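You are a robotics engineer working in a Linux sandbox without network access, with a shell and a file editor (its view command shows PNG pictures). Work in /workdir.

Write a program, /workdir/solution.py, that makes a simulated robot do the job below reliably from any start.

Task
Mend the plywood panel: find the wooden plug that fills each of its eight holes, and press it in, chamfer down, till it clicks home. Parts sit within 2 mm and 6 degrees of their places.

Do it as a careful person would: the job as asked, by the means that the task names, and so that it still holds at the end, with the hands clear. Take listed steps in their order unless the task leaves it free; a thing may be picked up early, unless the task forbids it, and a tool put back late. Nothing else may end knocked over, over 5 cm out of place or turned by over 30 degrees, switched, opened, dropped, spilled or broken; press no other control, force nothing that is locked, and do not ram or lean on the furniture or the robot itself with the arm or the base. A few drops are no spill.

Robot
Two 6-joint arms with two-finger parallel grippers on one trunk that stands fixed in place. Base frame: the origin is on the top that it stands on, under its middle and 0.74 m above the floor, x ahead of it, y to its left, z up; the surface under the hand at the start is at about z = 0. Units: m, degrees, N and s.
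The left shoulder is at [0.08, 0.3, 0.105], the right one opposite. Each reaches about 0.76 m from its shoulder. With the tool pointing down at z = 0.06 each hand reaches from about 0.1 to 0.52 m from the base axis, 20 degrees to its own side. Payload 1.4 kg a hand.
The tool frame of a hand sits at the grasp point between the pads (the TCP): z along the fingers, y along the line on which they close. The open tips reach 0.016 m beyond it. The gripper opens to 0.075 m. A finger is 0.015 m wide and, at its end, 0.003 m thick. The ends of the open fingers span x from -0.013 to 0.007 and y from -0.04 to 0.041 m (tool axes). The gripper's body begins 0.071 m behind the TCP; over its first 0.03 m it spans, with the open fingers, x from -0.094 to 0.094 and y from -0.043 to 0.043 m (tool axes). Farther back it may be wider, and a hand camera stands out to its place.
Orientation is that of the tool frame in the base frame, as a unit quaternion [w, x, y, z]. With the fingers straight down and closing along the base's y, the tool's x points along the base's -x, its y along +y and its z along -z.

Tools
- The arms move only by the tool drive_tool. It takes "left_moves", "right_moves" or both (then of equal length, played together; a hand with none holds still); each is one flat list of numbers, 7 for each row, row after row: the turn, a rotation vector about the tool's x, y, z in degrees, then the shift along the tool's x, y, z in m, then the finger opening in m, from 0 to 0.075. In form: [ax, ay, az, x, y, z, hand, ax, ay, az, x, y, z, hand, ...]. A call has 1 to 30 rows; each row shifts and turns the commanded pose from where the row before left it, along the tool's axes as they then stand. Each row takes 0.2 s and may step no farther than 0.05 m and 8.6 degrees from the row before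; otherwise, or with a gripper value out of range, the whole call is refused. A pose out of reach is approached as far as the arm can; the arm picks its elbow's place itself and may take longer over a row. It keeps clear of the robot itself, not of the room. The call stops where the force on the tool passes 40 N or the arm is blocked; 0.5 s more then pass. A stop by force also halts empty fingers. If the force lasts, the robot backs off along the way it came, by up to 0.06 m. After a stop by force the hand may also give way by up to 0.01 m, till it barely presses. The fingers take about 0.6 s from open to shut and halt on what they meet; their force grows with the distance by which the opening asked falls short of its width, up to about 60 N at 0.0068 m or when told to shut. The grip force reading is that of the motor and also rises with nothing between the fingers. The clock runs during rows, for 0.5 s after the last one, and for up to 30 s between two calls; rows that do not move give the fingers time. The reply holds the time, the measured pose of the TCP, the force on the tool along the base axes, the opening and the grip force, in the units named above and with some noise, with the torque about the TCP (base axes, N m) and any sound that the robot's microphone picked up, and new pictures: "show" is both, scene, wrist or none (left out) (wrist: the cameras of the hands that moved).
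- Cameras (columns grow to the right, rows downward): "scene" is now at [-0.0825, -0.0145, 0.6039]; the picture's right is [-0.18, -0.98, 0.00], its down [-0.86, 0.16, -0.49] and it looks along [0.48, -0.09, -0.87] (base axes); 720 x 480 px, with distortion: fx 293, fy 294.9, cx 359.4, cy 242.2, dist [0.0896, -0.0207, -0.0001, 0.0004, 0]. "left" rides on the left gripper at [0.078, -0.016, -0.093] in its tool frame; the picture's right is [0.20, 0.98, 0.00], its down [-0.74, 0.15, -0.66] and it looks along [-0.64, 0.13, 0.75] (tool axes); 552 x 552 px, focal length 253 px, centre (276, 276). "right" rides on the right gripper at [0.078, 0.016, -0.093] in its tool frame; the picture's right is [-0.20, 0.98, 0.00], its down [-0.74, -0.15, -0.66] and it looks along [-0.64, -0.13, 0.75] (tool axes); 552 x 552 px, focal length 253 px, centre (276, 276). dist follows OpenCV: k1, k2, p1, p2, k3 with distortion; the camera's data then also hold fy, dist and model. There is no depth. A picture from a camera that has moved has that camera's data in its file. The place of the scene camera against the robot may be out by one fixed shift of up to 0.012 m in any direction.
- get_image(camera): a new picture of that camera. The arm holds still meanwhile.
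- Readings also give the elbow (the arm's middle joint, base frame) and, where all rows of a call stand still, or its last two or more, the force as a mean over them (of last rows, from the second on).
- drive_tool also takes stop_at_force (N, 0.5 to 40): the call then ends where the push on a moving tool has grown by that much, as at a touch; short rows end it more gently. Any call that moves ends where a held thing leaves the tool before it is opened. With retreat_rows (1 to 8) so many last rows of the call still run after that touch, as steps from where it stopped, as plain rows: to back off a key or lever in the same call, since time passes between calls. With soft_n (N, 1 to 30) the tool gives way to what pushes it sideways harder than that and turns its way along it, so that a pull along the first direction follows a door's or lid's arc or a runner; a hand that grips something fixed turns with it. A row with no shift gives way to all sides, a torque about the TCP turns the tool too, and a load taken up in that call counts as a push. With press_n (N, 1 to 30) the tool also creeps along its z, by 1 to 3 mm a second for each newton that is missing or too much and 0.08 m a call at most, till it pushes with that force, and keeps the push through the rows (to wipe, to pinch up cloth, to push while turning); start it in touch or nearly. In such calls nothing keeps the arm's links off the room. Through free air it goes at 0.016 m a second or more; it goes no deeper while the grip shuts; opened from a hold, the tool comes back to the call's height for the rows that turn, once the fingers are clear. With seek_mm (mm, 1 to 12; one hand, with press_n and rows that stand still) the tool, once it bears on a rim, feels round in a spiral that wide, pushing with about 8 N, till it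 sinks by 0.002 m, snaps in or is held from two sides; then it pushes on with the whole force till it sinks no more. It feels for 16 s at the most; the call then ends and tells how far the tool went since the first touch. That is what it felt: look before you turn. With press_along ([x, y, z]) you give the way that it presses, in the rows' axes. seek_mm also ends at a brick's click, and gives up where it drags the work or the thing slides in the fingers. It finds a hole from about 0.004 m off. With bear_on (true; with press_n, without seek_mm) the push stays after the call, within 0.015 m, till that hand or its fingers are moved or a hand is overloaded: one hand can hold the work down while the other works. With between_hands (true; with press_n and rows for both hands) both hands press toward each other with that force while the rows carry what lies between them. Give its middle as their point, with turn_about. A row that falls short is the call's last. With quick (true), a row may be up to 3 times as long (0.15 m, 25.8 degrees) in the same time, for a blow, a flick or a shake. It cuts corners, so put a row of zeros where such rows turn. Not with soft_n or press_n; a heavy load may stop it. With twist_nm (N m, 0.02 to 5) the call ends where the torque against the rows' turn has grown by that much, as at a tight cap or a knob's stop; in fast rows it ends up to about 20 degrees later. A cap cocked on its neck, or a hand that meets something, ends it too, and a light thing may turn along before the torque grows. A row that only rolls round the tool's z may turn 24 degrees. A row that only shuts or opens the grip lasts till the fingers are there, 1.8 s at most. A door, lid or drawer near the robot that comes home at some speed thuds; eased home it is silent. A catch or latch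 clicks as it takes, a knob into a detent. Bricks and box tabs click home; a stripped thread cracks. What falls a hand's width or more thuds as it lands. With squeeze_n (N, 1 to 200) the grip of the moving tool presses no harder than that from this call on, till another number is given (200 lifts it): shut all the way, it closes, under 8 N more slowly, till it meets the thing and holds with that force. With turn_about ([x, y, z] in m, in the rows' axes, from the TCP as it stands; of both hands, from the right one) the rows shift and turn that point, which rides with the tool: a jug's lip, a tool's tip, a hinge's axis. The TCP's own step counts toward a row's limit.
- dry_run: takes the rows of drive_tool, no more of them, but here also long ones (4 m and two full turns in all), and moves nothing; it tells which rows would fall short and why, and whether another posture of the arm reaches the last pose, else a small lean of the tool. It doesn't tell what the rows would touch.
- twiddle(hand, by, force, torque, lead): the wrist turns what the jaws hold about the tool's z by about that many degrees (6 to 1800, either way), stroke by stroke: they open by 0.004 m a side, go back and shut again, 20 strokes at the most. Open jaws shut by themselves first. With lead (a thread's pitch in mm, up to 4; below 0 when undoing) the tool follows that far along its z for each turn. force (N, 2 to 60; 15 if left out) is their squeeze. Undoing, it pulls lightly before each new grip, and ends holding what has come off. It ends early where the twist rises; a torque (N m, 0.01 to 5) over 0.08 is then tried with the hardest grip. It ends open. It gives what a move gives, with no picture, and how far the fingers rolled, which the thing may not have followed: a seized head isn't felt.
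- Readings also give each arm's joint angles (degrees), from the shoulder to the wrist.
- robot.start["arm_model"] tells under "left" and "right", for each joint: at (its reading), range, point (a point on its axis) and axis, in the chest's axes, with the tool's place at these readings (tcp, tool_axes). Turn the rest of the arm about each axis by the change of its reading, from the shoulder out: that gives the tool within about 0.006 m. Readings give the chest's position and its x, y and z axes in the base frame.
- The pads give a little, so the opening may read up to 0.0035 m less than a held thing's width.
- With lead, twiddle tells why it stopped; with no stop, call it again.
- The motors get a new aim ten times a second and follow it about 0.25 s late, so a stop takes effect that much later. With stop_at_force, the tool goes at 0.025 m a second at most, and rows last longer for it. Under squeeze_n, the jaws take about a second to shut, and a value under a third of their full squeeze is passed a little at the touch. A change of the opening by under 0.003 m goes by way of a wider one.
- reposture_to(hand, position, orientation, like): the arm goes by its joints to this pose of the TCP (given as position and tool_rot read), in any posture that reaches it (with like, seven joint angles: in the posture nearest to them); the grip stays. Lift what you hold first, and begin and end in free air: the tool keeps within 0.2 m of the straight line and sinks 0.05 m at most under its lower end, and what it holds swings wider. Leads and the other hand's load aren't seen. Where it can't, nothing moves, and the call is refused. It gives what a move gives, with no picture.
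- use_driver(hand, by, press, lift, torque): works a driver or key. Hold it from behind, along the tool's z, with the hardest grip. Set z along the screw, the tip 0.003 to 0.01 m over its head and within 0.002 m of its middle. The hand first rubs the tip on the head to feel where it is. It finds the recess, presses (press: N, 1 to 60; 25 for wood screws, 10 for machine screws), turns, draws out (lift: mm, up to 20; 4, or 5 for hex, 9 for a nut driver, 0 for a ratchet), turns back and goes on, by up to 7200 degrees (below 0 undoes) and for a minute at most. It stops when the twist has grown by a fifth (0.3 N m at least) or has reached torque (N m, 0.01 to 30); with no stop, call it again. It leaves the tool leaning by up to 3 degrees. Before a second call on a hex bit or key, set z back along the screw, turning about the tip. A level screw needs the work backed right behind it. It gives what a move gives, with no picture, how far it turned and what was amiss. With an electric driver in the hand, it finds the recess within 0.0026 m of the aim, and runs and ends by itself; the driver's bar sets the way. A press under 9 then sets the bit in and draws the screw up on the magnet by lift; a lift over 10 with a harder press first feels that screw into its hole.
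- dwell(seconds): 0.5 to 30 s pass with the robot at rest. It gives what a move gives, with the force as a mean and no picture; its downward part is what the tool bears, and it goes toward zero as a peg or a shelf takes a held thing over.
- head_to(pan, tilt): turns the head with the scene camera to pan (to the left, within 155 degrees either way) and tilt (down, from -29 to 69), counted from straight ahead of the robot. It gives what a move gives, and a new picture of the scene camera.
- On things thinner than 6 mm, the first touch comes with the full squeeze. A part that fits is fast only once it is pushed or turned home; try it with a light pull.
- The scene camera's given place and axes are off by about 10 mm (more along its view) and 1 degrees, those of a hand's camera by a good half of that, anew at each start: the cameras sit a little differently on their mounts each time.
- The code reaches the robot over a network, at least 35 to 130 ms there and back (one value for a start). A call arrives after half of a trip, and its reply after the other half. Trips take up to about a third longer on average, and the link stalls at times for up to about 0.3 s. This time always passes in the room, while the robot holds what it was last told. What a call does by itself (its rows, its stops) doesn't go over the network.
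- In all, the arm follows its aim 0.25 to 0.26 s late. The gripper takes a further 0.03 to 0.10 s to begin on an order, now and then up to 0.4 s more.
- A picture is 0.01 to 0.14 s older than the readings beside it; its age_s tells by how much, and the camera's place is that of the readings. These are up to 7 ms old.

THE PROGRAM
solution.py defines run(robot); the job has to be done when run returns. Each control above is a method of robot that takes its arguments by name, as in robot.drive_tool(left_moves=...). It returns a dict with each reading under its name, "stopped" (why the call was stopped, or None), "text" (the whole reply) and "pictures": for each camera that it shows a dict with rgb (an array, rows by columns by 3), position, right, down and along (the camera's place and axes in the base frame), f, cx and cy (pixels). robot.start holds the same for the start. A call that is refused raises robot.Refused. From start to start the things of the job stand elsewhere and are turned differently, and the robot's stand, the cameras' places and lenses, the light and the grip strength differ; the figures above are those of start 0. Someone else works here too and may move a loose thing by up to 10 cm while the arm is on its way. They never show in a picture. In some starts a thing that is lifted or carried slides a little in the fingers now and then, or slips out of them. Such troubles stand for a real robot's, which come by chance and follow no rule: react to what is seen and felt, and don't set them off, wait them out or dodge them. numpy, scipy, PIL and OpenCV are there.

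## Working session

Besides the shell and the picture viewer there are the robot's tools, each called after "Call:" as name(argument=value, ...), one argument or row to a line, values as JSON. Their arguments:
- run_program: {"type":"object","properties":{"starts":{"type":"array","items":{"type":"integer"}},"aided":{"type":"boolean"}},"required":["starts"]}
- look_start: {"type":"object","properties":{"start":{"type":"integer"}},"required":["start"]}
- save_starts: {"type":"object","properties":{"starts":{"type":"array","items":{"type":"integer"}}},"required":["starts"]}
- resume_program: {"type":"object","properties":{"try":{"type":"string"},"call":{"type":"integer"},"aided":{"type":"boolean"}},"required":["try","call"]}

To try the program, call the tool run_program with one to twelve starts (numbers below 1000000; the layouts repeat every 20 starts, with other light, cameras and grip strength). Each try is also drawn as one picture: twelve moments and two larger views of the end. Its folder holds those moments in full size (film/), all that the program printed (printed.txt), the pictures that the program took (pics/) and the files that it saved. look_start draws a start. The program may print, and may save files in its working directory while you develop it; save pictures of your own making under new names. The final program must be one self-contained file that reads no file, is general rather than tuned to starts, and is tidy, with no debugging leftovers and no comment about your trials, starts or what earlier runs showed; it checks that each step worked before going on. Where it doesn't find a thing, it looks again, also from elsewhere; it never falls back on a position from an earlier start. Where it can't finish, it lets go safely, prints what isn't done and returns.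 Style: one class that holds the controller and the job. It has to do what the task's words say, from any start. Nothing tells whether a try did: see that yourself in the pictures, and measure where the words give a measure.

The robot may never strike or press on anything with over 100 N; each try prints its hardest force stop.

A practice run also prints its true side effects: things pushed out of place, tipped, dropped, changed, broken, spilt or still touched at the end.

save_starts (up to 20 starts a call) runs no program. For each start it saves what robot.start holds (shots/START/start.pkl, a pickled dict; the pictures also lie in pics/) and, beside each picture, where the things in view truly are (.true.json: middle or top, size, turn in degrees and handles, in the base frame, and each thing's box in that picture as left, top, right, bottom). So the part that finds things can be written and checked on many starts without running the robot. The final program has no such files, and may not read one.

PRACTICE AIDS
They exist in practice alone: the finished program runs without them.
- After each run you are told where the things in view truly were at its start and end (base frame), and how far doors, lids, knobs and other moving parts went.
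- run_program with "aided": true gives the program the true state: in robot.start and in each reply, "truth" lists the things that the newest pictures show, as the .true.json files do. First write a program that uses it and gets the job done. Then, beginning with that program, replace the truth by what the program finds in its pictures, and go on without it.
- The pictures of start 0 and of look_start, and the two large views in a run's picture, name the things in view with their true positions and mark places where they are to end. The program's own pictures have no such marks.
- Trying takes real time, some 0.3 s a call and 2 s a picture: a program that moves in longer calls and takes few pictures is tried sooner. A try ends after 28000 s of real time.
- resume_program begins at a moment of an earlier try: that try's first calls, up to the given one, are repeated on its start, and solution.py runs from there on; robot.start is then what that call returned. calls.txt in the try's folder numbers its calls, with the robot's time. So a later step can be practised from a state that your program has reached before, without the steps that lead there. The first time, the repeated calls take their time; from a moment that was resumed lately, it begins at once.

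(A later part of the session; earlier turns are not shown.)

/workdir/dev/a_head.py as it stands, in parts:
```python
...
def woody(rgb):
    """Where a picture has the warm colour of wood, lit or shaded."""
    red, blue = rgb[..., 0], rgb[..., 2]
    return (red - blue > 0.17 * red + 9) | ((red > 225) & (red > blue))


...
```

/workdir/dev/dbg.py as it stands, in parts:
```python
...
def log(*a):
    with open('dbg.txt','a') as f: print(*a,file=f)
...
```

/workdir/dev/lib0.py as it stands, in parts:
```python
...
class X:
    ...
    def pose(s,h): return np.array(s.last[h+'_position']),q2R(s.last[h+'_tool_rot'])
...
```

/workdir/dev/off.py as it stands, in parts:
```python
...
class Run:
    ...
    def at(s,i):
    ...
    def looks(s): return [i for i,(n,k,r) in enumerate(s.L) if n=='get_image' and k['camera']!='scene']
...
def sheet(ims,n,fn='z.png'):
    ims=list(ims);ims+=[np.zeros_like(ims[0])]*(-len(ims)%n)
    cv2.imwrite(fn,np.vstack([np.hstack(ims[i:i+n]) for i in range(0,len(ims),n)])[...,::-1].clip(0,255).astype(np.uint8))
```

```bash
cd /workdir; cat dev/c_job.py
```

```text
    # ------------------------------------------------------------ finding the plugs

    @staticmethod
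    def plug_of(hole):
        return Record(kind=hole.kind, length=hole.length - PLAY, width=hole.width - PLAY)

    def name_of(self, hole):
        return f"{hole.kind} hole of {hole.length * 1000:.0f} by {hole.width * 1000:.0f} mm"

    def spot_plugs(self, view):
        """Tell for each plug on a tray or the table which hole it fills, and note where it lies."""
        centre = view.pose[:2, 3] + 0.08 * view.pose[:2, 2]
        rgb, known, grid = overhead(view, level(*centre, TRAY_FLOOR + PLUG_HEIGHT, 0), 0.24, 0.24, 0.001)
        grid = np.dstack([grid + centre, np.full(known.shape, TRAY_FLOOR + PLUG_HEIGHT)])
        wood = cv2.morphologyEx(woody(rgb).astype(np.uint8), cv2.MORPH_OPEN, np.ones((3, 3), np.uint8))
        spotted = []
        for blob in blobs(wood & known, known):
            if not 250 < blob.sum() < 4500:
                continue
            around = cv2.dilate(blob.astype(np.uint8), np.ones((15, 15), np.uint8)) > blob
            top = PLUG_HEIGHT + (0 if bluish(rgb[around]).mean() > 0.4 else TRAY_FLOOR)
            plane = on_plane(view.pose[:3, 3], grid, top)[..., :2]
            middle, _, length, width = spread_of(plane[blob])
            if np.linalg.norm(middle - view.pose[:2, 3]) > 2 * (view.pose[2, 3] - top):
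                continue
            matches = [(match_plug(view, blob, plane, top, self.plug_of(hole)), hole) for hole in self.holes
                       if not hole.filled and -0.006 < length - hole.length < 0.03 and -0.006 < width - hole.width < 0.03]
            matches.sort(key=lambda pair: pair[0].misfit - 0.3 * pair[0].support)
            self.trace('blob', np.round(middle, 3), [(round(h.length * 1e3), round(a.misfit, 2), round(a.support, 2), round(a.pose[2, 3] * 1e3, 1)) for a, h in matches[:2]])
            if matches and matches[0][0].misfit < 0.22 and matches[0][0].support > 0.65:
                spotted.append(matches[0])
        # Nearer plugs are seen better, so they have the last word.
        spotted.sort(key=lambda pair: -np.linalg.norm((pair[0].pose - view.pose)[:3, 3]))
        for match, hole in spotted:
            for other in self.holes:
                if other.plug is not None and np.linalg.norm((other.plug - match.pose)[:2, 3]) < 0.012:
                    other.plug = None
            hole.plug, hole.last = match.pose, match.pose[:2, 3]
        return [hole for _, hole in spotted]

    def without_holes(self, view):
        """A picture in which the rims of the holes, and the plugs that are home, are masked."""
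        clear = view.clear.copy()
        for hole in self.holes:
            rim = placed(hole, self.panel @ hole.pose)[0]
            shown = np.r_[rim, rim + (PLUG_HEIGHT - HOLE_DEPTH) * UP] if hole.filled else rim
            if carry(inverse(view.pose), shown)[:, 2].min() > 0.03:
                corners = cv2.convexHull(np.round(pixels(view, shown)).astype(np.int32))
                cv2.polylines(clear, [corners], True, 0, 3)
                if hole.filled:
                    cv2.fillConvexPoly(clear, corners, 0)
        return Record(**{**vars(view), "clear": clear})

    def hints(self):
        """The places of small patches of wood that the scene camera shows, the clearest first."""
        rgb, known, grid = overhead(self.look("scene"), level(0.36, -0.25, PLUG_HEIGHT, 0), 0.28, 0.7, 0.002)
        patches = [blob for blob in blobs(woody(rgb) & known, known) if 35 < blob.sum() < 1200]
        patches.sort(key=lambda blob: -np.mean(1 - rgb[blob][:, 2] / rgb[blob][:, 0]))
        return [grid[blob].mean(0) + [0.36, -0.25] for blob in patches[:14]]

    def nearer_hand(self, point):
        return min(HANDS, key=lambda hand: np.linalg.norm(point[:2] - self.arms[hand].points[0, :2]))

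    def watch(self, hand, point, roll=0):
        """Look down at a place from well above it."""
        if hand == "left" and not self.arms[hand].sightings:
            self.calibrate_left()
        foot, bearing = self.arms[hand].points[0, :2], self.bearing(hand, point)
        reach = np.clip(np.linalg.norm(point - foot), 0.2, 0.47)
        spot = np.r_[foot + reach * np.array([np.cos(bearing), np.sin(bearing)]), 0.12]
        poses = [self.leaning(hand, spot, bearing + turn, lean * DEG)
                 for turn in (roll, 0, 1.2, -1.2) for lean in (10, 20, 0, 30)]
        self.travel(hand, next((pose for pose in poses if self.posture(hand, pose) is not None), None),
                    None if self.held else OPEN)
        return self.look(hand)

    def search(self, holes, thorough):
        """Look for the plugs of some holes: where last seen, where wood shows, then everywhere."""
        def places():
            for hole, roll in product(holes, (0, 50 * DEG, -50 * DEG)):
                if hole.last is not None:
                    yield hole.last, roll
            seen = []
            for point in self.hints():
                if all(np.linalg.norm(point - other) > 0.03 for other in seen + self.plug_places()):
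                    seen.append(point)
                    yield point, 0
            if thorough:
                for y, x in product(np.arange(0.2, -0.85, -0.14), (0.2, 0.33, 0.46)):
                    yield np.array([x, y]), 30 * DEG

        for point, roll in places():
            self.trace('watch', point, roll)
            self.spot_plugs(self.watch(self.nearer_hand(point), point, roll))
            if all(hole.plug is not None for hole in holes):
                return True
        return False

    def plug_places(self):
        return [hole.plug[:2, 3] for hole in self.holes if hole.plug is not None]

    # ------------------------------------------------------------ picking up and putting down

    def room_for(self, hole, grasp):
        """How far the open fingers would stay from the other plugs."""
        others = [placed(self.plug_of(other), other.plug)[0] for other in self.holes
                  if other is not hole and other.plug is not None]
        side = hole.width / 2 + 0.01
        tips = carry(grasp, np.array(list(product((-0.01, 0.006), (-side, side), [TIP[2]]))))
        return min([np.linalg.norm((rim[:, None] - tips)[..., :2], axis=2).min() for rim in others], default=1)

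    def plan_grasp(self, hole, former=None):
        """The hand and pose that take a plug with the least lean and twist.

        Only an upright grasp by the right hand is direct, that is, fit to put the plug in its hole.
        """
        point, plans = hole.plug[:3, 3] - [0, 0, BITE], []
        for hand in {"right", self.nearer_hand(point)}:
            bearing = self.bearing(hand, point)
            if hole.kind == "round":
                headings = [(bearing + roll * DEG, 0) for roll in range(-100, 101, 20)]
            else:
                headings = [(yaw_of(hole.plug) + (end + twist) * DEG, abs(twist))
                            for end in (0, 180) for twist in (0, 14, -14, 28, -28)]
            for (heading, twist), pitch, aside in product(headings, (0, 10, 19, 28), (0, 10, -10)):
                roll = abs(wrap(heading - bearing)) / DEG
                awkward = (hand == "left") + twist + pitch + 2.5 * abs(aside)
                grasp = (level(*point, heading) @ motion([aside * DEG, -pitch * DEG, 0, 0, 0, 0])
                         @ DOWN @ shift(0, 0, -TIP[2]))
                cramped = max(0, 0.012 - self.room_for(hole, grasp)) * 1000
                change = 0 if former is None else abs(wrap(heading - former.heading)) * 3
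                if roll < 125:
                    plans.append(Record(hand=hand, grasp=grasp, heading=heading, direct=awkward == 0, twist=twist,
                                        cost=10 * (awkward > 0) + awkward + roll / 40 + cramped + change))
        for plan in sorted(plans, key=lambda plan: plan.cost):
            if all(self.posture(plan.hand, shift(0, 0, z) @ plan.grasp) is not None for z in (0.014, -0.002)):
                return plan
        raise RuntimeError(f"the plug for the {self.name_of(hole)} lies out of reach")

    def approach(self, hole):
        """Hover over a plug and look again, till it lies where it is expected; gives the grasp."""
        plan = None
        for _ in range(5):
            if hole.plug is None and not self.search([hole], thorough=True):
                hole.tries += 2
                raise RuntimeError(f"the plug for the {self.name_of(hole)} was not found")
            before, plan = hole.plug, self.plan_grasp(hole, plan)
            if plan.hand == "left" and not self.arms["left"].sightings:
                self.calibrate_left()
            point = carry(plan.grasp, np.array([0, 0, -0.045]))
            self.travel(plan.hand, self.upright(plan.hand, point, plan.heading), OPEN)
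            view = self.look(plan.hand)
            if before[2, 3] > PANEL_TOP:
                fit = fit_plug(view, self.plug_of(hole), before, LOOSE)
                self.trace('loose', step_of(inverse(before) @ fit.pose), fit.support)
                hole.plug = fit.pose if fit.support > 0.6 else None
            elif not any(other is hole for other in self.spot_plugs(view)):
                hole.plug = None
            if hole.plug is not None and np.linalg.norm((hole.plug - before)[:3, 3]) < 0.02:
                former, plan = plan, self.plan_grasp(hole, plan)
                if plan.hand == former.hand and abs(wrap(plan.heading - former.heading)) < 45 * DEG:
                    return plan
        raise RuntimeError(f"the plug for the {self.name_of(hole)} could not be placed for sure")

    def pick(self, hole, plan):
        """Grip a plug and lift it, and see how it sits in the fingers."""
        hand, above = plan.hand, shift(0, 0, 0.014) @ plan.grasp
        gap = hole.width + 0.016 + hole.length * np.sin(plan.twist * DEG) / 2
        self.move(hand, above, pace=0.02, opening=gap)
        self.land(hand, plan.grasp, (0.009, 0.005, 0.0025, 0.001, 0))
        self.trace('down', step_of(inverse(plan.grasp) @ self.tool(hand)))
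        if self.tool(hand)[2, 3] - plan.grasp[2, 3] > 0.003:
            raise RuntimeError("the fingers did not get down beside a plug")
        self.drive(hand, [], opening=0, rest=3)
        self.trace('shut', self.reading[hand + "_opening"], hole.width)
        if not self.grips(hand, hole):
            self.drive(hand, [], opening=gap, rest=3)
            raise RuntimeError("the fingers missed a plug")
        lying = inverse(self.tool(hand)) @ hole.plug
        pitch = np.arctan2(-lying[0, 2], -lying[2, 2])
        grip = motion([0, pitch, 0, lying[0, 3], 0, lying[2, 3]]) @ DOWN
        self.held = Record(hole=hole, origin=hole.plug, grip=grip, slid=False)
        hole.plug = None
        self.rise(hand, max(TRAVEL, plan.grasp[2, 3] + 0.03))
        self.see_grip(self.look(hand), SNUG)

    def grips(self, hand, hole):
        return -0.0048 < self.reading[hand + "_opening"] - hole.width < 0.001

    def check_hold(self, hand):
        if self.held and self.reading[hand + "_opening"] < self.held.hole.width / 2:
            self.held.hole.last, self.held = self.tool(hand)[:2, 3], None
            raise RuntimeError("a plug slipped out of the fingers")

    def see_grip(self, view, spread):
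        """Measure how the held plug sits: as expected, unless the picture shows that it has slid."""
        shape, expected = self.plug_of(self.held.hole), view.tool @ self.held.grip
        fit = fit_plug(view, shape, expected, spread)
        self.trace('grip', step_of(inverse(expected) @ fit.pose), round(fit.support, 2))
        if fit.support < 0.8:
            slid = fit_plug(self.without_holes(view), shape, expected, SLID)
            self.trace('   slid', step_of(inverse(expected) @ slid.pose), round(slid.support, 2))
            if slid.support > max(fit.support + 0.1, 0.85):
                fit = slid
        self.held.slid |= fit.support < 0.7 or abs(step_of(inverse(expected) @ fit.pose)[1]) > 3 * DEG
        if fit.support > 0.6:
            self.held.grip = inverse(view.tool) @ fit.pose

    def release(self, hand):
        """Ease off, open the fingers and draw them up."""
        hole, plug = self.held.hole, self.tool(hand) @ self.held.grip
        self.drive(hand, [shift(0, 0, -0.001) @ self.read_pose(hand)], rest=2)
        self.held, hole.plug, hole.last = None, plug, plug[:2, 3]
        self.drive(hand, [], opening=hole.width + 0.016, rest=3)
        self.drive(hand, [shift(0, 0, z) @ self.arms[hand].aim for z in (0.007, 0.014)])

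    def put_down(self, hand, plug):
        """Set the held plug down at a pose."""
        goal = plug @ inverse(self.held.grip)
        point = carry(goal, np.array([0, 0, -0.01])) + [0, 0, max(0.02, TRAVEL - 0.01 - goal[2, 3])]
        self.travel(hand, self.upright(hand, point, yaw_of(goal @ DOWN)))
        self.move(hand, shift(0, 0, 0.012) @ goal, pace=0.015)
        self.land(hand, goal, (0.007, 0.002))
        self.push(hand, 4, 0.012)
        self.release(hand)
        self.rise(hand)

    def free_spots(self, view, hole):
        """Poses on bare table or tray floor, in a picture, with room for a plug and the fingers."""
        centre, cell = view.pose[:2, 3], 0.003
        rgb, known, grid = overhead(view, level(*centre, 0, 0), 0.27, 0.27, cell)
        rgb = cv2.medianBlur(rgb, 5)
        table = bluish(rgb) & known
        dark = known & ~table & ~woody(rgb) & (rgb[..., 0] < 1.2 * np.median(rgb[..., 2][table]) if table.any() else 120)
        rooms = [(cv2.distanceTransform(np.pad(mask, 1).astype(np.uint8), cv2.DIST_L2, 5)[1:-1, 1:-1] * cell - margin, floor)
                 for mask, margin, floor in ((table, 0.002, 0), (dark, 0.008, TRAY_FLOOR))]
        for (room, floor), yaw in product(rooms, np.arange(0, 180, 30) * DEG):
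            end = np.round((hole.length - hole.width) / 2 / cell * np.array([np.sin(yaw), np.cos(yaw)])).astype(int)
            ends = np.minimum(np.roll(room, end, (0, 1)), np.roll(room, -end, (0, 1)))
            spare = np.minimum(room - 0.014, ends - 0.007) - hole.width / 2
            for row, column in zip(*np.nonzero(spare[::3, ::3] > 0)):
                yield (level(*(centre + grid[3 * row, 3 * column]), floor + PLUG_HEIGHT, yaw),
                       spare[3 * row, 3 * column])

    def bring_nearer(self, hand):
        """Set the held plug down where the right hand can take it upright."""
        hole, foot = self.held.hole, self.arms["right"].points[0, :2]
        bearing = self.bearing("right", self.held.origin[:3, 3])
        for turn, reach in ((0, 0.39), (0.2 * np.sign(bearing), 0.36), (-0.2 * np.sign(bearing), 0.4)):
            point = foot + reach * np.array([np.cos(bearing + turn), np.sin(bearing + turn)])
            spots = []
            for spot, spare in self.free_spots(self.watch(hand, point), hole):
                far = np.linalg.norm(spot[:2, 3] - foot)
                if 0.22 < far < 0.46 and spot[0, 3] > 0.13:
                    way = np.linalg.norm((spot - self.held.origin)[:2, 3])
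                    spots.append((2 * max(far - 0.41, 0) + 0.2 * way - 2 * min(spare, 0.012), spot))
            self.trace('spots', len(spots))
            for _, spot in sorted(spots, key=lambda pair: pair[0])[:150]:
                for plug in (spot, spot @ level(0, 0, 0, np.pi)):
                    if self.can_relay(hand, plug):
                        self.trace('relay to', plug[:3, 3], yaw_of(plug) / DEG)
                        return self.put_down(hand, plug)
        raise RuntimeError("there is no free spot for a far plug")

    def can_relay(self, hand, plug):
        """Whether a hand can set the held plug at a pose, and the right hand take it from there."""
        if self.posture(hand, shift(0, 0, 0.012) @ plug @ inverse(self.held.grip)) is None:
            return False
        bearing = self.bearing("right", plug[:3, 3])
        point = plug[:3, 3] + [0.012 * np.cos(bearing), 0.012 * np.sin(bearing), 0.025]
        return any(self.posture("right", level(*point, yaw_of(plug) + end) @ DOWN) is not None for end in (0, np.pi))

    # ------------------------------------------------------------ pressing a plug home

    def push(self, hand, force, depth=0.03):
        """Press down till the push has grown by some force; the command then rests at the tool."""
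        aims = [shift(0, 0, -z) @ self.arms[hand].aim for z in np.arange(0.0025, depth + 0.001, 0.0025)]
        return not self.drive(hand, aims, rest=0, stop_at_force=force)

    def seat_of(self, hole, panel, height):
        """The pose of the held plug at some height over its seat, turned so that it suits the arm."""
        seat = panel @ hole.pose @ shift(0, 0, PLUG_HEIGHT - HOLE_DEPTH)
        bearing = self.bearing("right", seat[:3, 3])
        turns = np.arange(0, 360, 30 if hole.kind == "round" else 180) * DEG
        for turn in sorted(turns, key=lambda turn: abs(wrap(yaw_of(seat) + turn - bearing))):
            turned = seat @ level(0, 0, 0, turn)
            if all(self.posture("right", shift(0, 0, z) @ turned @ inverse(self.held.grip)) is not None for z in (0, 0.03)):
                return shift(0, 0, height) @ turned
        raise RuntimeError(f"the {self.name_of(hole)} lies out of reach")

    def sight_hole(self, hole):
        """Hover over a hole with its plug and measure both; gives the seat."""
        for _ in range(3):
            hover = self.seat_of(hole, self.panel, 0.03)
            self.travel("right", hover @ inverse(self.held.grip))
            view = self.look("right")
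            self.see_grip(view, STEADY)
            rim = placed(hole, view.tool @ self.held.grip)[0]
            corners = np.round(pixels(view, np.r_[rim, rim - [0, 0, PLUG_HEIGHT]])).astype(np.int32)
            cv2.fillConvexPoly(view.clear, cv2.convexHull(corners), 0)
            fit = self.fit_panel(view, np.array([0.2 * DEG, 0.2 * DEG, 0.5 * DEG, 0.003, 0.003, 0.001]), (8, 5, 3, 2))
            panel = view.pose @ fit.pose
            own = fit_outline(view, fit.pose, *placed(hole, hole.pose), np.repeat([0.01 * DEG, 0.0002], 3), (2,))
            self.trace('panel', step_of(inverse(self.panel @ hole.pose) @ panel @ hole.pose), round(fit.support, 2), fit.seen, round(own.support, 2), own.seen)
            if fit.support > 0.5 and own.support > 0.6:
                self.panel = level(*panel[:2, 3], PANEL_TOP, yaw_of(panel))
                seat = view.pose @ own.pose @ hole.pose @ shift(0, 0, PLUG_HEIGHT - HOLE_DEPTH)
                return seat @ level(0, 0, 0, wrap(yaw_of(hover) - yaw_of(seat)) if hole.kind == "round" else
                                    np.pi * round(wrap(yaw_of(hover) - yaw_of(seat)) / np.pi))
            self.refind_panel()
        raise RuntimeError(f"the {self.name_of(hole)} is not where it was")

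    def refind_panel(self):
        """Look for the panel afresh, in case it has been moved."""
        for roll in (0, 50 * DEG, -50 * DEG):
            view = self.watch("right", self.panel[:2, 3], roll)
            before = self.panel
            guess = locate_panel(view, before[:2, 3], 0.36, yaw_of(before) + np.arange(-30, 31, 2) * DEG)
            if guess is not None:
                self.panel = guess
                fit = self.fit_panel(view, np.array([0.3 * DEG, 0.3 * DEG, 3 * DEG, 0.02, 0.02, 0.001]), (24, 16, 10, 6, 3, 2))
                self.trace('refind', step_of(inverse(before) @ view.pose @ fit.pose), fit.support)
                found = view.pose @ fit.pose
                self.panel = level(*found[:2, 3], PANEL_TOP, yaw_of(found)) if fit.support > 0.5 else before
                if fit.support > 0.5:
                    return

    def insert(self, hole):
        """Put the held plug in its hole and press till it clicks."""
        for aside in (0, 0.001, -0.001):
            seat = self.sight_hole(hole)
            rim = seat @ shift(aside, 0, HOLE_DEPTH) @ inverse(self.held.grip)
            self.move("right", shift(0, 0, 0.012) @ rim, pace=0.01)
            self.fast = False
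            self.land("right", rim, (0.009, 0.006, 0.0035, 0.0015, 0, -0.002))
            self.trace('  landed', step_of(inverse(seat) @ self.tool("right") @ self.held.grip), self.reading["right_wrist_force"])
            if self.drive("right", [], rest=2, press_n=15, seek_mm=2):
                self.push("right", 2)
            self.check_hold("right")
            self.trace('  seek', step_of(inverse(seat) @ self.tool("right") @ self.held.grip), self.reading["right_wrist_force"], self.fast)
            if self.fast or (self.tool("right") @ self.held.grip - seat)[2, 3] < 0.0045:
                self.release("right")
                if not self.fast:
                    self.press_top(seat)
                hole.filled = self.fast
                hole.plug = None if self.fast else seat
                return self.rise("right")
        raise RuntimeError(f"the plug does not enter the {self.name_of(hole)}")

    def press_top(self, seat):
        """Press a plug that lies in its hole with the shut fingertips."""
        above = shift(0, 0, 0.008) @ seat @ DOWN @ shift(0, 0, -TIP[2])
        self.move("right", shift(0, 0, 0.005) @ above, pace=0.01)
        self.drive("right", [], opening=0, rest=3)
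        self.land("right", above, (0.002, 0, -0.002))
        for force in (12, 20):
            if not self.fast:
                self.push("right", force, 0.04)
                self.trace('  top', step_of(inverse(above) @ self.tool("right")), self.reading["right_wrist_force"], self.fast)
        self.drive("right", [shift(0, 0, z) @ self.arms["right"].aim for z in (0.005, 0.01)])

    # ------------------------------------------------------------ the job

    def trace(self, *a):
        pass

    def serve(self, hole):
        """Take a hole's plug home, or nearer if it lies too far for that."""
        plan = self.approach(hole)
        self.trace('plan', plan.hand, plan.direct, plan.cost, hole.plug[:3, 3], yaw_of(hole.plug) / DEG)
        self.pick(hole, plan)
        if plan.direct:
            self.insert(hole)
        else:
            self.bring_nearer(plan.hand)

    def let_go(self):
        """Put back what the hand holds, and lift the hand."""
        hand = self.working
        try:
            if self.held:
                self.bring_nearer(hand)
            self.rise(hand)
        except (RuntimeError, self.robot.Refused) as trouble:
            print("Trouble in letting go:", trouble)

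    def mend(self):
        self.survey()
        self.search(self.holes, thorough=False)
        self.fill_holes()
        for hand in HANDS:
            self.park(hand)

    def fill_holes(self):
        foot = self.arms["right"].points[0, :2]
        while todo := [hole for hole in self.holes if not hole.filled and hole.tries < 5]:
            hole = min(todo, key=lambda hole: (hole.tries // 4, 1 if hole.last is None else np.linalg.norm(hole.last - foot)))
            hole.tries += 1
            self.trace('=====', self.name_of(hole), hole.tries)
            try:
                self.serve(hole)
            except (RuntimeError, self.robot.Refused) as trouble:
                print("Trying again:", trouble)
                self.trace('TROUBLE', trouble)
                self.let_go()
```

```bash
cd /workdir; cat dev/dbg.py; cat dev/off.py; ls runs | tail -30
```

```text
import pickle, time, traceback, os
np.set_printoptions(precision=4,suppress=True,linewidth=200)
LOG=[]
def log(*a):
    with open('dbg.txt','a') as f: print(*a,file=f)
class Rec:
    def __init__(s,r): s.r=r; s.start=r.start; s.Refused=r.Refused; LOG.append(('start',{},r.start))
    def __getattr__(s,n):
        f=getattr(s.r,n)
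        def g(**k):
            r=f(**k); LOG.append((n,k,r))
            if r.get('stopped') or r.get('heard') or 'reach' in r['text']: log(len(LOG)-1,'      >>',(r.get('stopped') or '')[:110],r.get('heard') or '',[l[:150] for l in r['text'].split('\n') if not l.startswith(('left','right','time','chest','head ','heard','stopped'))] or '')
            return r
        return g
def slim(m):
    import copy
    d={k:v for k,v in vars(m).items() if k not in('robot','reading')}
    d['arms']={h:copy.copy(a) for h,a in m.arms.items()}
    for a in d['arms'].values(): a.sightings=[None]*len(a.sightings)
    return copy.deepcopy(d)
STATES={}
def savelog():
    out=[]
    for n,k,r in LOG:
        r=dict(r);r['pictures']={c:{**p,'rgb':cv2.imencode('.jpg',p['rgb'],[cv2.IMWRITE_JPEG_QUALITY,97,cv2.IMWRITE_JPEG_SAMPLING_FACTOR,cv2.IMWRITE_JPEG_SAMPLING_FACTOR_444])[1]} for c,p in r.get('pictures',{}).items()};out.append((n,k,r))
    pickle.dump(out,open('log.pkl','wb'));pickle.dump(STATES,open('states.pkl','wb'))
def fmt(s): return np.round(np.r_[np.degrees(s[:3]),s[3:]*1e3],1)
def plain(x):
    if isinstance(x,np.ndarray): return fmt(x) if x.shape==(6,) else x
    if isinstance(x,(float,np.floating)): return round(float(x),4)
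    if isinstance(x,(list,tuple)): return [plain(y) for y in x]
    return x
class Dev(PanelMender):
    def trace(s,*a): log(len(LOG)-1,'%.0fs'%s.reading['time'],*[plain(x) for x in a])
    def look(s,c):
        v=super().look(c);STATES[len(LOG)-1]=slim(s)
        if s.held and 'truth' in LOG[-1][2]:
            log('         truth',[(t['centre'],t['tilt'],t['yaw']) for t in LOG[-1][2]['truth'] if abs(t['size'][0]+0.0005-s.held.hole.length)<0.0015],(v.tool@s.held.grip)[:3,3])
        return v
    def serve(s,hole):
        STATES[len(LOG)-1]=slim(s);return super().serve(hole)
    def survey(s):
        super().survey();s.trace('holes',len(s.arms['right'].sightings),[(k.kind[0],round(k.length*1e3,1),round(k.width*1e3,1)) for k in s.holes])
def getstate(robot,run,call):
    m=Dev.__new__(Dev);vars(m).update(pickle.load(open(f'/workdir/runs/{run}/states.pkl','rb'))[call]);m.robot=Rec(robot);m.reading=robot.start;return m
def run(robot):
    try: Dev(Rec(robot)).mend()
    except Exception: log(traceback.format_exc())
    savelog()
import pickle,sys,types,glob
g={'__name__':'sol'}
exec(compile(''.join(open(f).read() for f in ['dev/a_head.py','dev/b_arm.py']+sorted(glob.glob('dev/c_*.py'))),'sol','exec'),g)
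globals().update({k:v for k,v in g.items() if k!='__name__'});G=g
np.set_printoptions(precision=4,suppress=True,linewidth=200)
def fmt(s): return np.round(np.r_[np.degrees(s[:3]),s[3:]*1e3],1)
class Run:
    def __init__(s,name):
        d=glob.glob(f'runs/{name}*')[0];s.L=pickle.load(open(d+'/log.pkl','rb'));s.S=pickle.load(open(d+'/states.pkl','rb'))
    def at(s,i):
        import copy
        m=PanelMender.__new__(PanelMender);vars(m).update(copy.deepcopy(s.S[max(k for k in s.S if k<=i)]))
        m.reading=next(r for n,k,r in s.L[i::-1] if 'time' in r)
        n,k,r=s.L[i];v=None
        if not hasattr(s,'gains'):
            st=dict(s.L[0][2]);st['pictures']={c:{**p,'rgb':cv2.imdecode(p['rgb'],1)} for c,p in st['pictures'].items()}
            s.gains=PanelMender(Record(start=st)).gains if 'arm_model' in st else m.gains
        m.gains=s.gains
        if n=='get_image':
            r=dict(r);r['pictures']={c:{**p,'rgb':cv2.imdecode(p['rgb'],1)} for c,p in r['pictures'].items()};v=m.view_of(k['camera'],r)
        return m,v
    def looks(s): return [i for i,(n,k,r) in enumerate(s.L) if n=='get_image' and k['camera']!='scene']
def crop(v,pose,shape,S=4,H=60,W=45):
    pts,_=plug_edges(shape,(inverse(pose)@v.pose)[:3,3]);uv=pixels(v,carry(pose,pts));c=np.clip(uv.mean(0).astype(int),[W,H],[552-W,552-H])
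    im=cv2.resize(v.rgb[c[1]-H:c[1]+H,c[0]-W:c[0]+W],None,fx=S,fy=S,interpolation=cv2.INTER_CUBIC).clip(0,255).astype(np.uint8).copy()
    for u in uv: cv2.circle(im,tuple(np.round((u-c+[W,H]+0.5)*S-0.5).astype(int)),1,(0,255,0),-1)
    return im
def sheet(ims,n,fn='z.png'):
    ims=list(ims);ims+=[np.zeros_like(ims[0])]*(-len(ims)%n)
    cv2.imwrite(fn,np.vstack([np.hstack(ims[i:i+n]) for i in range(0,len(ims),n)])[...,::-1].clip(0,255).astype(np.uint8))
005_start3
006_start1
007_start1
008_start1
009_start1
010_start1
011_start1
012_start1
013_start1
014_start1
015_start1
016_start1
017_start1
018_start1
019_start22
019_start24
019_start25
020_start25
021_start26
021_start27
021_start28
021_start29
024_start26
024_start27
024_start30
024_start31
024_start32
025_start31
025_start33
025_start34
```

```bash
cd /workdir; cat dev/e10.py; grep -h "DATA" runs/025_start3*/dbg.txt | cut -c1-170 | head -120
```

```text
class Exp(Dev):
    def truth_of(s,hole,reply):
        tr=reply['truth'];kind={'round':'round','oval':'oval','boat':'boat'}[hole.kind]
        t=[t for t in tr if kind in t['name'] and abs(t['size'][0]+0.0004-hole.length)<0.002]
        if not t: return None,None
        t=t[0];p=s.ptruth
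        T=s.panel@inverse(level(*p['centre'][:2],PANEL_TOP,yaw_of(s.panel)+wrap(p['yaw']*DEG-yaw_of(s.panel),np.pi)))
        return T@level(*t['centre'][:2],t['centre'][2]+0.008,t['yaw']*DEG),t
    def note(s,tag,hole):
        P,t=s.truth_of(hole,LOG[-1][2]);log(len(LOG)-1,'DATA',tag,hole.kind,round(hole.length*1e3),t and (t['centre'],t['tilt'],t['yaw']));return P,t
    def insert(s,hole):
        if not getattr(hole,'once',False):
            hole.once=True
            seat=s.sight_hole(hole);a=s.rnd.uniform(0,6.28);r=s.rnd.uniform(1.2,2.4)*1e-3
            if hole.kind!='round' and s.rnd.random()<0.7: a=np.pi*s.rnd.integers(2)
            rim=seat@shift(r*np.cos(a),r*np.sin(a),HOLE_DEPTH)@inverse(s.held.grip)
            s.move('right',shift(0,0,.012)@rim,pace=.01);s.fast=False
            s.land('right',rim,(0.009,0.006,0.0035,0.0015,0,-0.002))
            s.trace('  landed',step_of(inverse(seat)@s.tool('right')@s.held.grip))
            if s.drive('right',[],rest=2,press_n=15,seek_mm=2): s.push('right',2)
            s.trace('  seek',step_of(inverse(seat)@s.tool('right')@s.held.grip),s.reading['right_wrist_force'],s.fast)
            s.release('right')
            s.travel('right',shift(0,0,.045)@seat@DOWN@shift(0,0,-TIP[2]),OPEN);s.look('right');P,t=s.note('seat',hole)
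            if s.fast: hole.filled=True;hole.plug=None;return
            hole.plug=P;plan=s.plan_grasp(hole);s.pick(hole,plan)
        x,y=s.rnd.uniform(-.17,.17),s.rnd.uniform(-.07,.07)
        goal=carry(s.panel,np.array([x,y,0]));goal[2]=s.rnd.choice([.075,.075,.1])
        if s.rnd.random()<.3: goal[:2]=s.held.origin[:2,3] if s.held.origin[2,3]<.03 else [.25,-.56]
        here=s.tool('right');way=goal[:2]-here[:2,3];way/=np.linalg.norm(way)
        s.travel('right',s.upright('right',goal-np.r_[way*.07,0],s.bearing('right',goal)))
        A=s.arms['right'].aim;s.held=None
        s.drive('right',[shift(*(way*.03*k),0)@A for k in (1,2,3)],opening=hole.width+.006)
        s.watch('right',goal[:2]);P,t=s.note('drop',hole)
        hole.tries=9;hole.plug=None
        if P is not None:
            s.travel('right',s.upright('right',np.r_[P[:2,3],P[2,3]+.055],s.bearing('right',P[:3,3])+s.rnd.uniform(-1,1)),OPEN);s.look('right');s.note('near',hole)
def run(robot):
    try:
        m=Exp(Rec(robot));m.ptruth=[t for t in robot.start['truth'] if 'panel' in t['name']][0];m.rnd=np.random.default_rng(int(abs(m.ptruth['centre'][0])*1e4));m.mend()
    except Exception: log(traceback.format_exc())
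    savelog()
75 DATA seat round 31 ([0.231, -0.129, 0.028], 14, 36.0)
88 DATA drop round 31 ([0.251, -0.492, 0.032], 0, -67.0)
90 DATA near round 31 ([0.251, -0.492, 0.032], 0, -67.0)
118 DATA seat boat 83 ([0.34, -0.346, 0.027], 0, -92.0)
131 DATA drop boat 83 ([0.303, -0.255, 0.032], 0, 29.0)
133 DATA near boat 83 ([0.303, -0.255, 0.032], 0, 29.0)
161 DATA seat round 26 ([0.308, -0.438, 0.026], 0, -166.0)
174 DATA drop round 26 ([0.309, -0.438, 0.031], 145, 52.0)
176 DATA near round 26 ([0.309, -0.438, 0.031], 145, 52.0)
203 DATA seat oval 46 ([0.349, -0.141, 0.025], 1, 89.0)
255 DATA seat boat 59 ([0.209, -0.238, 0.029], 9, 88.0)
290 DATA drop boat 59 ([0.366, -0.323, 0.032], 0, -10.0)
292 DATA near boat 59 ([0.366, -0.323, 0.032], 0, -10.0)
343 DATA seat oval 62 ([0.211, -0.445, 0.026], 1, 88.0)
395 DATA seat round 21 ([0.24, -0.329, 0.026], 0, -78.0)
408 DATA drop round 21 ([0.299, -0.256, 0.048], 0, -9.0)
410 DATA near round 21 ([0.299, -0.256, 0.048], 0, -9.0)
461 DATA seat round 40 ([0.317, -0.224, 0.037], 53, -96.0)
69 DATA seat round 25 ([0.332, -0.418, 0.029], 25, 177.0)
93 DATA drop round 25 ([0.263, -0.308, 0.033], 37, -170.0)
95 DATA near round 25 ([0.263, -0.308, 0.033], 37, -170.0)
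147 DATA seat boat 58 ([0.231, -0.218, 0.029], 10, 90.0)
160 DATA drop boat 58 ([0.254, -0.171, 0.032], 0, 43.0)
162 DATA near boat 58 ([0.254, -0.171, 0.032], 0, 43.0)
216 DATA seat oval 62 ([0.237, -0.426, 0.029], 13, 97.0)
229 DATA drop oval 62 ([0.347, -0.239, 0.032], 0, -119.0)
231 DATA near oval 62 ([0.347, -0.239, 0.032], 0, -119.0)
313 DATA drop round 20 ([0.253, -0.114, 0.027], 90, 169.0)
315 DATA near round 20 ([0.253, -0.114, 0.027], 90, 169.0)
366 DATA seat round 40 ([0.342, -0.201, 0.037], 53, -111.0)
459 DATA seat round 30 ([0.232, -0.107, 0.039], 90, 64.0)
608 DATA seat boat 82 ([0.363, -0.325, 0.029], 5, -91.0)
621 DATA drop boat 82 ([0.259, -0.524, 0.008], 180, -28.0)
623 DATA near boat 82 ([0.259, -0.524, 0.008], 180, -28.0)
681 DATA seat oval 46 ([0.371, -0.12, 0.027], 2, 88.0)
694 DATA drop oval 46 ([0.282, -0.512, 0.019], 148, 59.0)
696 DATA near oval 46 ([0.282, -0.512, 0.019], 148, 59.0)
74 DATA seat round 25 ([0.396, -0.422, 0.029], 23, 174.0)
87 DATA drop round 25 ([0.385, -0.572, 0.013], 90, 158.0)
89 DATA near round 25 ([0.385, -0.572, 0.013], 90, 158.0)
141 DATA seat boat 58 ([0.268, -0.237, 0.026], 0, 97.0)
154 DATA drop boat 58 ([0.267, -0.246, 0.032], 88, 1.0)
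156 DATA near boat 58 ([0.267, -0.246, 0.032], 88, 1.0)
184 DATA seat round 30 ([0.272, -0.129, 0.026], 0, 35.0)
197 DATA drop round 30 ([0.263, -0.113, 0.032], 0, 35.0)
199 DATA near round 30 ([0.263, -0.113, 0.032], 0, 35.0)
252 DATA seat oval 62 ([0.301, -0.446, 0.029], 8, -82.0)
265 DATA drop oval 62 ([0.304, -0.265, 0.032], 0, 20.0)
267 DATA near oval 62 ([0.304, -0.265, 0.032], 0, 20.0)
316 DATA seat oval 46 ([0.391, -0.122, 0.025], 2, 97.0)
368 DATA seat round 20 ([0.312, -0.324, 0.029], 33, -127.0)
381 DATA drop round 20 ([0.349, -0.347, 0.034], 90, -129.0)
383 DATA near round 20 ([0.349, -0.347, 0.034], 90, -129.0)
435 DATA seat round 40 ([0.374, -0.209, 0.03], 15, -125.0)
448 DATA drop round 40 ([0.391, -0.278, 0.032], 0, -146.0)
450 DATA near round 40 ([0.391, -0.278, 0.032], 0, -146.0)
480 DATA seat boat 82 ([0.413, -0.327, 0.026], 2, -82.0)
```

```bash
cd /workdir; awk '$1>=410 && $1<=462 || /truth/' runs/025_start31/dbg.txt | grep -A30 -E "^41[0-9] .*=====" | head -30 | cut -c1-190; echo; grep -E "^(3[2-6][0-9]|4[2-5][0-9]) " runs/025_start33/dbg.txt | grep -v blob | cut -c1-190 | tail -42
```

```text
410 639s ===== round hole of 40 by 40 mm 1
413 645s blob [0.332 0.19 ] [[40, 0.07, 0.98, 18.1], [31, 0.75, 0.2, 21.5]]
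413 645s plan left False 11.0574 [0.3336 0.1895 0.0181] -8.3041
419 652s down [ 0.   0.   0.1 -0.1 -0.2 -0. ]
420 653s shut 0.0387 0.0404
         truth [([0.356, 0.185, 0.058], 0, -73.0)] [0.3341 0.1896 0.0641]
422 655s grip [-0.   0.   0.  -0.3  0.5 -0.6] 1.0
         truth [([0.271, 0.035, 0.104], 9, -104.0)] [0.2524 0.0413 0.1083]
424 657s spots 366
424 657s relay to [0.2545 0.0585 0.02  ] 0.0
429       >> stopped in row 5 (left hand): the force on the tool changed by as much as was asked; the commanded pose now li  
433 669s ===== round hole of 40 by 40 mm 2
436 678s blob [0.257 0.057] [[40, 0.03, 1.0, 19.4], [31, 0.76, 0.16, 20.6]]
436 678s plan right True 0.0282 [0.2582 0.0584 0.0194] 43.1963
442 683s down [-0.   0.2 -0.  -0.1  0.9  0.4]
443 685s shut 0.0383 0.0404
         truth [([0.273, 0.054, 0.058], 0, -50.0)] [0.258 0.059 0.066]
445 686s grip [ 0.   0.  -0.   0.1 -0.4  0.8] 0.99
         truth [([0.32, -0.222, 0.056], 1, -83.0)] [ 0.3077 -0.2165  0.063 ]
447 690s grip [ 0.  -0.  -0.  -0.  -0.1  0.1] 0.9
447 690s panel [-0.   0.2  0.  -0.1 -0.3  0.1] 0.91 266 0.68 40
454 696s   landed [-0.4  0.  -0.1 -2.6  1.4 15.1]
456       >> stopped in row 2 (right hand): the force on the tool changed by as much as was asked; the commanded pose now l  
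456 714s   seek [-0.1  3.3 -0.8 -1.7  2.  21.8] [-1.2, -0.7, 1.2] False
461 DATA seat round 40 ([0.317, -0.224, 0.037], 53, -96.0)

324 510s down [-0.2  0.3  0.1  0.5 -1.   0. ]
325 512s shut 0.0385 0.0402
327 513s grip [-0.   0.  -0.  -0.2  0.4  0.2] 0.99
329 516s spots 204
329 516s relay to [0.2649 0.056  0.02  ] 0.0
334       >> stopped in row 4 (left hand): the force on the tool changed by as much as was asked; the commanded pose now li  
338 528s ===== round hole of 40 by 40 mm 2
341 536s plan right True 0.0123 [0.2662 0.056  0.0199] 36.8677
347 542s down [-0.  -0.1  0.  -0.9  0.2 -1.2]
348 544s shut 0.0382 0.0402
350 546s grip [ 0.   0.   0.   0.2 -0.2  0.5] 0.94
352 548s grip [ 0.   0.   0.  -0.1 -0.2  0.1] 0.96
352 548s panel [-0.   0.2 -0.3  1.1  0.9  0.4] 0.96 252 0.85 39
359 555s   landed [-0.3 -0.8 -0.2  1.7 -0.7 18. ]
361       >> stopped in row 2 (right hand): the force on the tool changed by as much as was asked; the commanded pose now l  
361 573s   seek [-1.1  1.7 -1.1  0.6  0.1 22.2] [-1.3, -0.1, 0.7] False
366 DATA seat round 40 ([0.342, -0.201, 0.037], 53, -111.0)
420 642s watch [ 0.2  -0.64] 0.5236
422 645s watch [ 0.33 -0.64] 0.5236
424 648s watch [ 0.46 -0.64] 0.5236
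426 651s watch [ 0.2  -0.78] 0.5236
428 654s watch [ 0.33 -0.78] 0.5236
430 657s watch [ 0.46 -0.78] 0.5236
432 659s TROUBLE the plug for the round hole of 40 by 40 mm was not found
432 659s ===== round hole of 30 by 30 mm 1
434 662s plan right True 0.0105 [ 0.2818 -0.6199  0.0203] -62.383
440 669s down [ 0.   0.1  0.3  0.1 -1.1  0.2]
441 670s shut 0.0284 0.0303
443 672s grip [-0.   0.  -0.   0.5 -0.7  0.4] 0.98
445 678s grip [0.  0.  0.  0.1 0.1 0.1] 0.98
445 678s panel [ 0.1  0.1  0.2 -0.4 -0.9  0.2] 0.86 266 0.98 46
452 684s   landed [-0.5 -0.1  0.1 -0.8  0.4 15.3]
454       >> stopped in row 2 (right hand): the force on the tool changed by as much as was asked; the commanded pose now l  
454 702s   seek [ 0.5  0.8 -0.5 -1.9  1.1 18.1] [-0.8, -1.0, 1.6] False
459 DATA seat round 30 ([0.232, -0.107, 0.039], 90, 64.0)
```

```bash
cd /workdir; cat > dev/t30.py <<'E'
exec(open('dev/off.py').read())
ims=[]
for run,calls in (('025_start31',(447,461)),('025_start33',(352,366)),('025_start33',(445,459))):
    R=Run(run)
    for c in calls:
        m,v=R.at(c);ims.append(v.rgb[100:420,100:450])
sheet(ims[0::2]+ims[1::2],3)
E
python dev/t30.py
```

```text
(no output)
```

View /workdir/z.png

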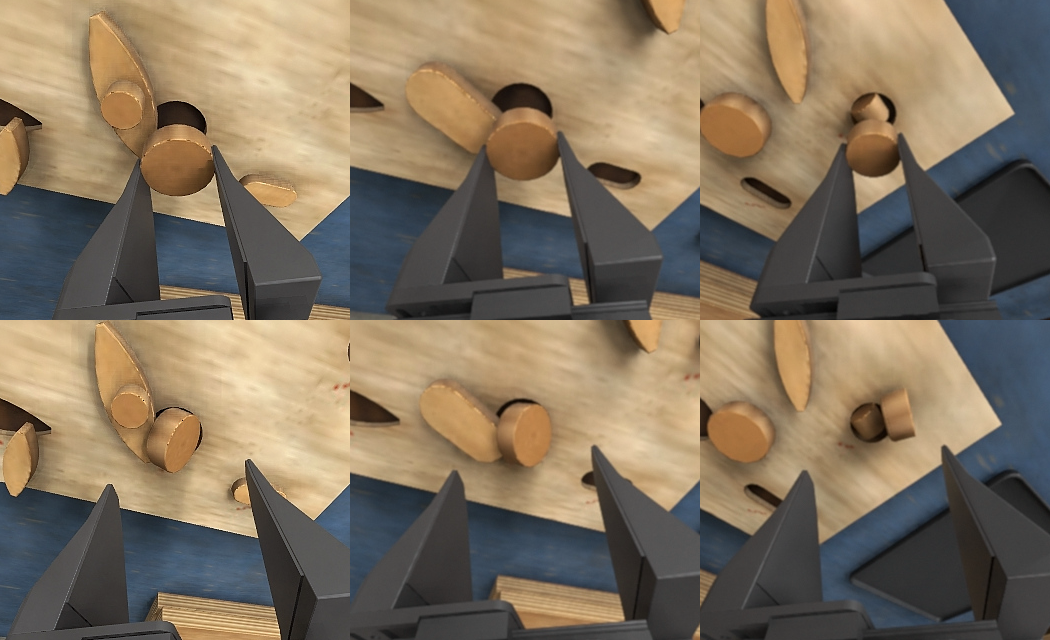

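```bash
cd /workdir; cat > dev/t31.py <<'E'
exec(open('dev/off.py').read())
ims=[]
for run,calls in (('025_start31',(255,292)),('025_start33',(147,315)),('025_start34',(252,383)),('024_start30',(None,)),('024_start27',(None,)),('021_start28',(None,)),('019_start24',(None,)),('024_start32',(None,)),('024_start26',(None,))):
    R=Run(run)
    for c in calls:
        if c is None:
            L=[i for i in R.looks() if R.at(i)[0].held and R.at(i)[1].pose[1,3]<-0.1 and R.at(i)[1].pose[1,3]>-0.45];c=L[len(L)//2]
        m,v=R.at(c);rgb=cv2.GaussianBlur(v.rgb,None,1.0)+5
        f=np.log(rgb[...,0]/rgb[...,1]);w=woody(v.rgb)&(v.clear>0);med=np.median(f[w])
        g=np.clip((f-med)*900+60,0,255)
        print(run,c,round(float(med),3),np.percentile(f[w]-med,[10,90,97]).round(3))
        ims.append(np.vstack([v.rgb[100:330,150:410],np.dstack([g]*3)[100:330,150:410]]))
sheet(ims,6)
E
python dev/t31.py
```

```text
025_start31 255 0.137 [-0.025  0.088  0.158]
025_start31 292 0.131 [-0.021  0.096  0.17 ]
025_start33 147 0.158 [-0.024  0.088  0.199]
025_start33 315 0.155 [-0.029  0.104  0.183]
025_start34 252 0.138 [-0.022  0.06   0.129]
025_start34 383 0.147 [-0.032  0.117  0.19 ]
024_start30 803 0.137 [-0.027  0.07   0.19 ]
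024_start27 166 0.132 [-0.022  0.082  0.16 ]
021_start28 293 0.12 [-0.025  0.085  0.155]
019_start24 411 0.138 [-0.024  0.095  0.132]
024_start32 505 0.134 [-0.026  0.061  0.159]
024_start26 243 0.152 [-0.024  0.059  0.155]
```

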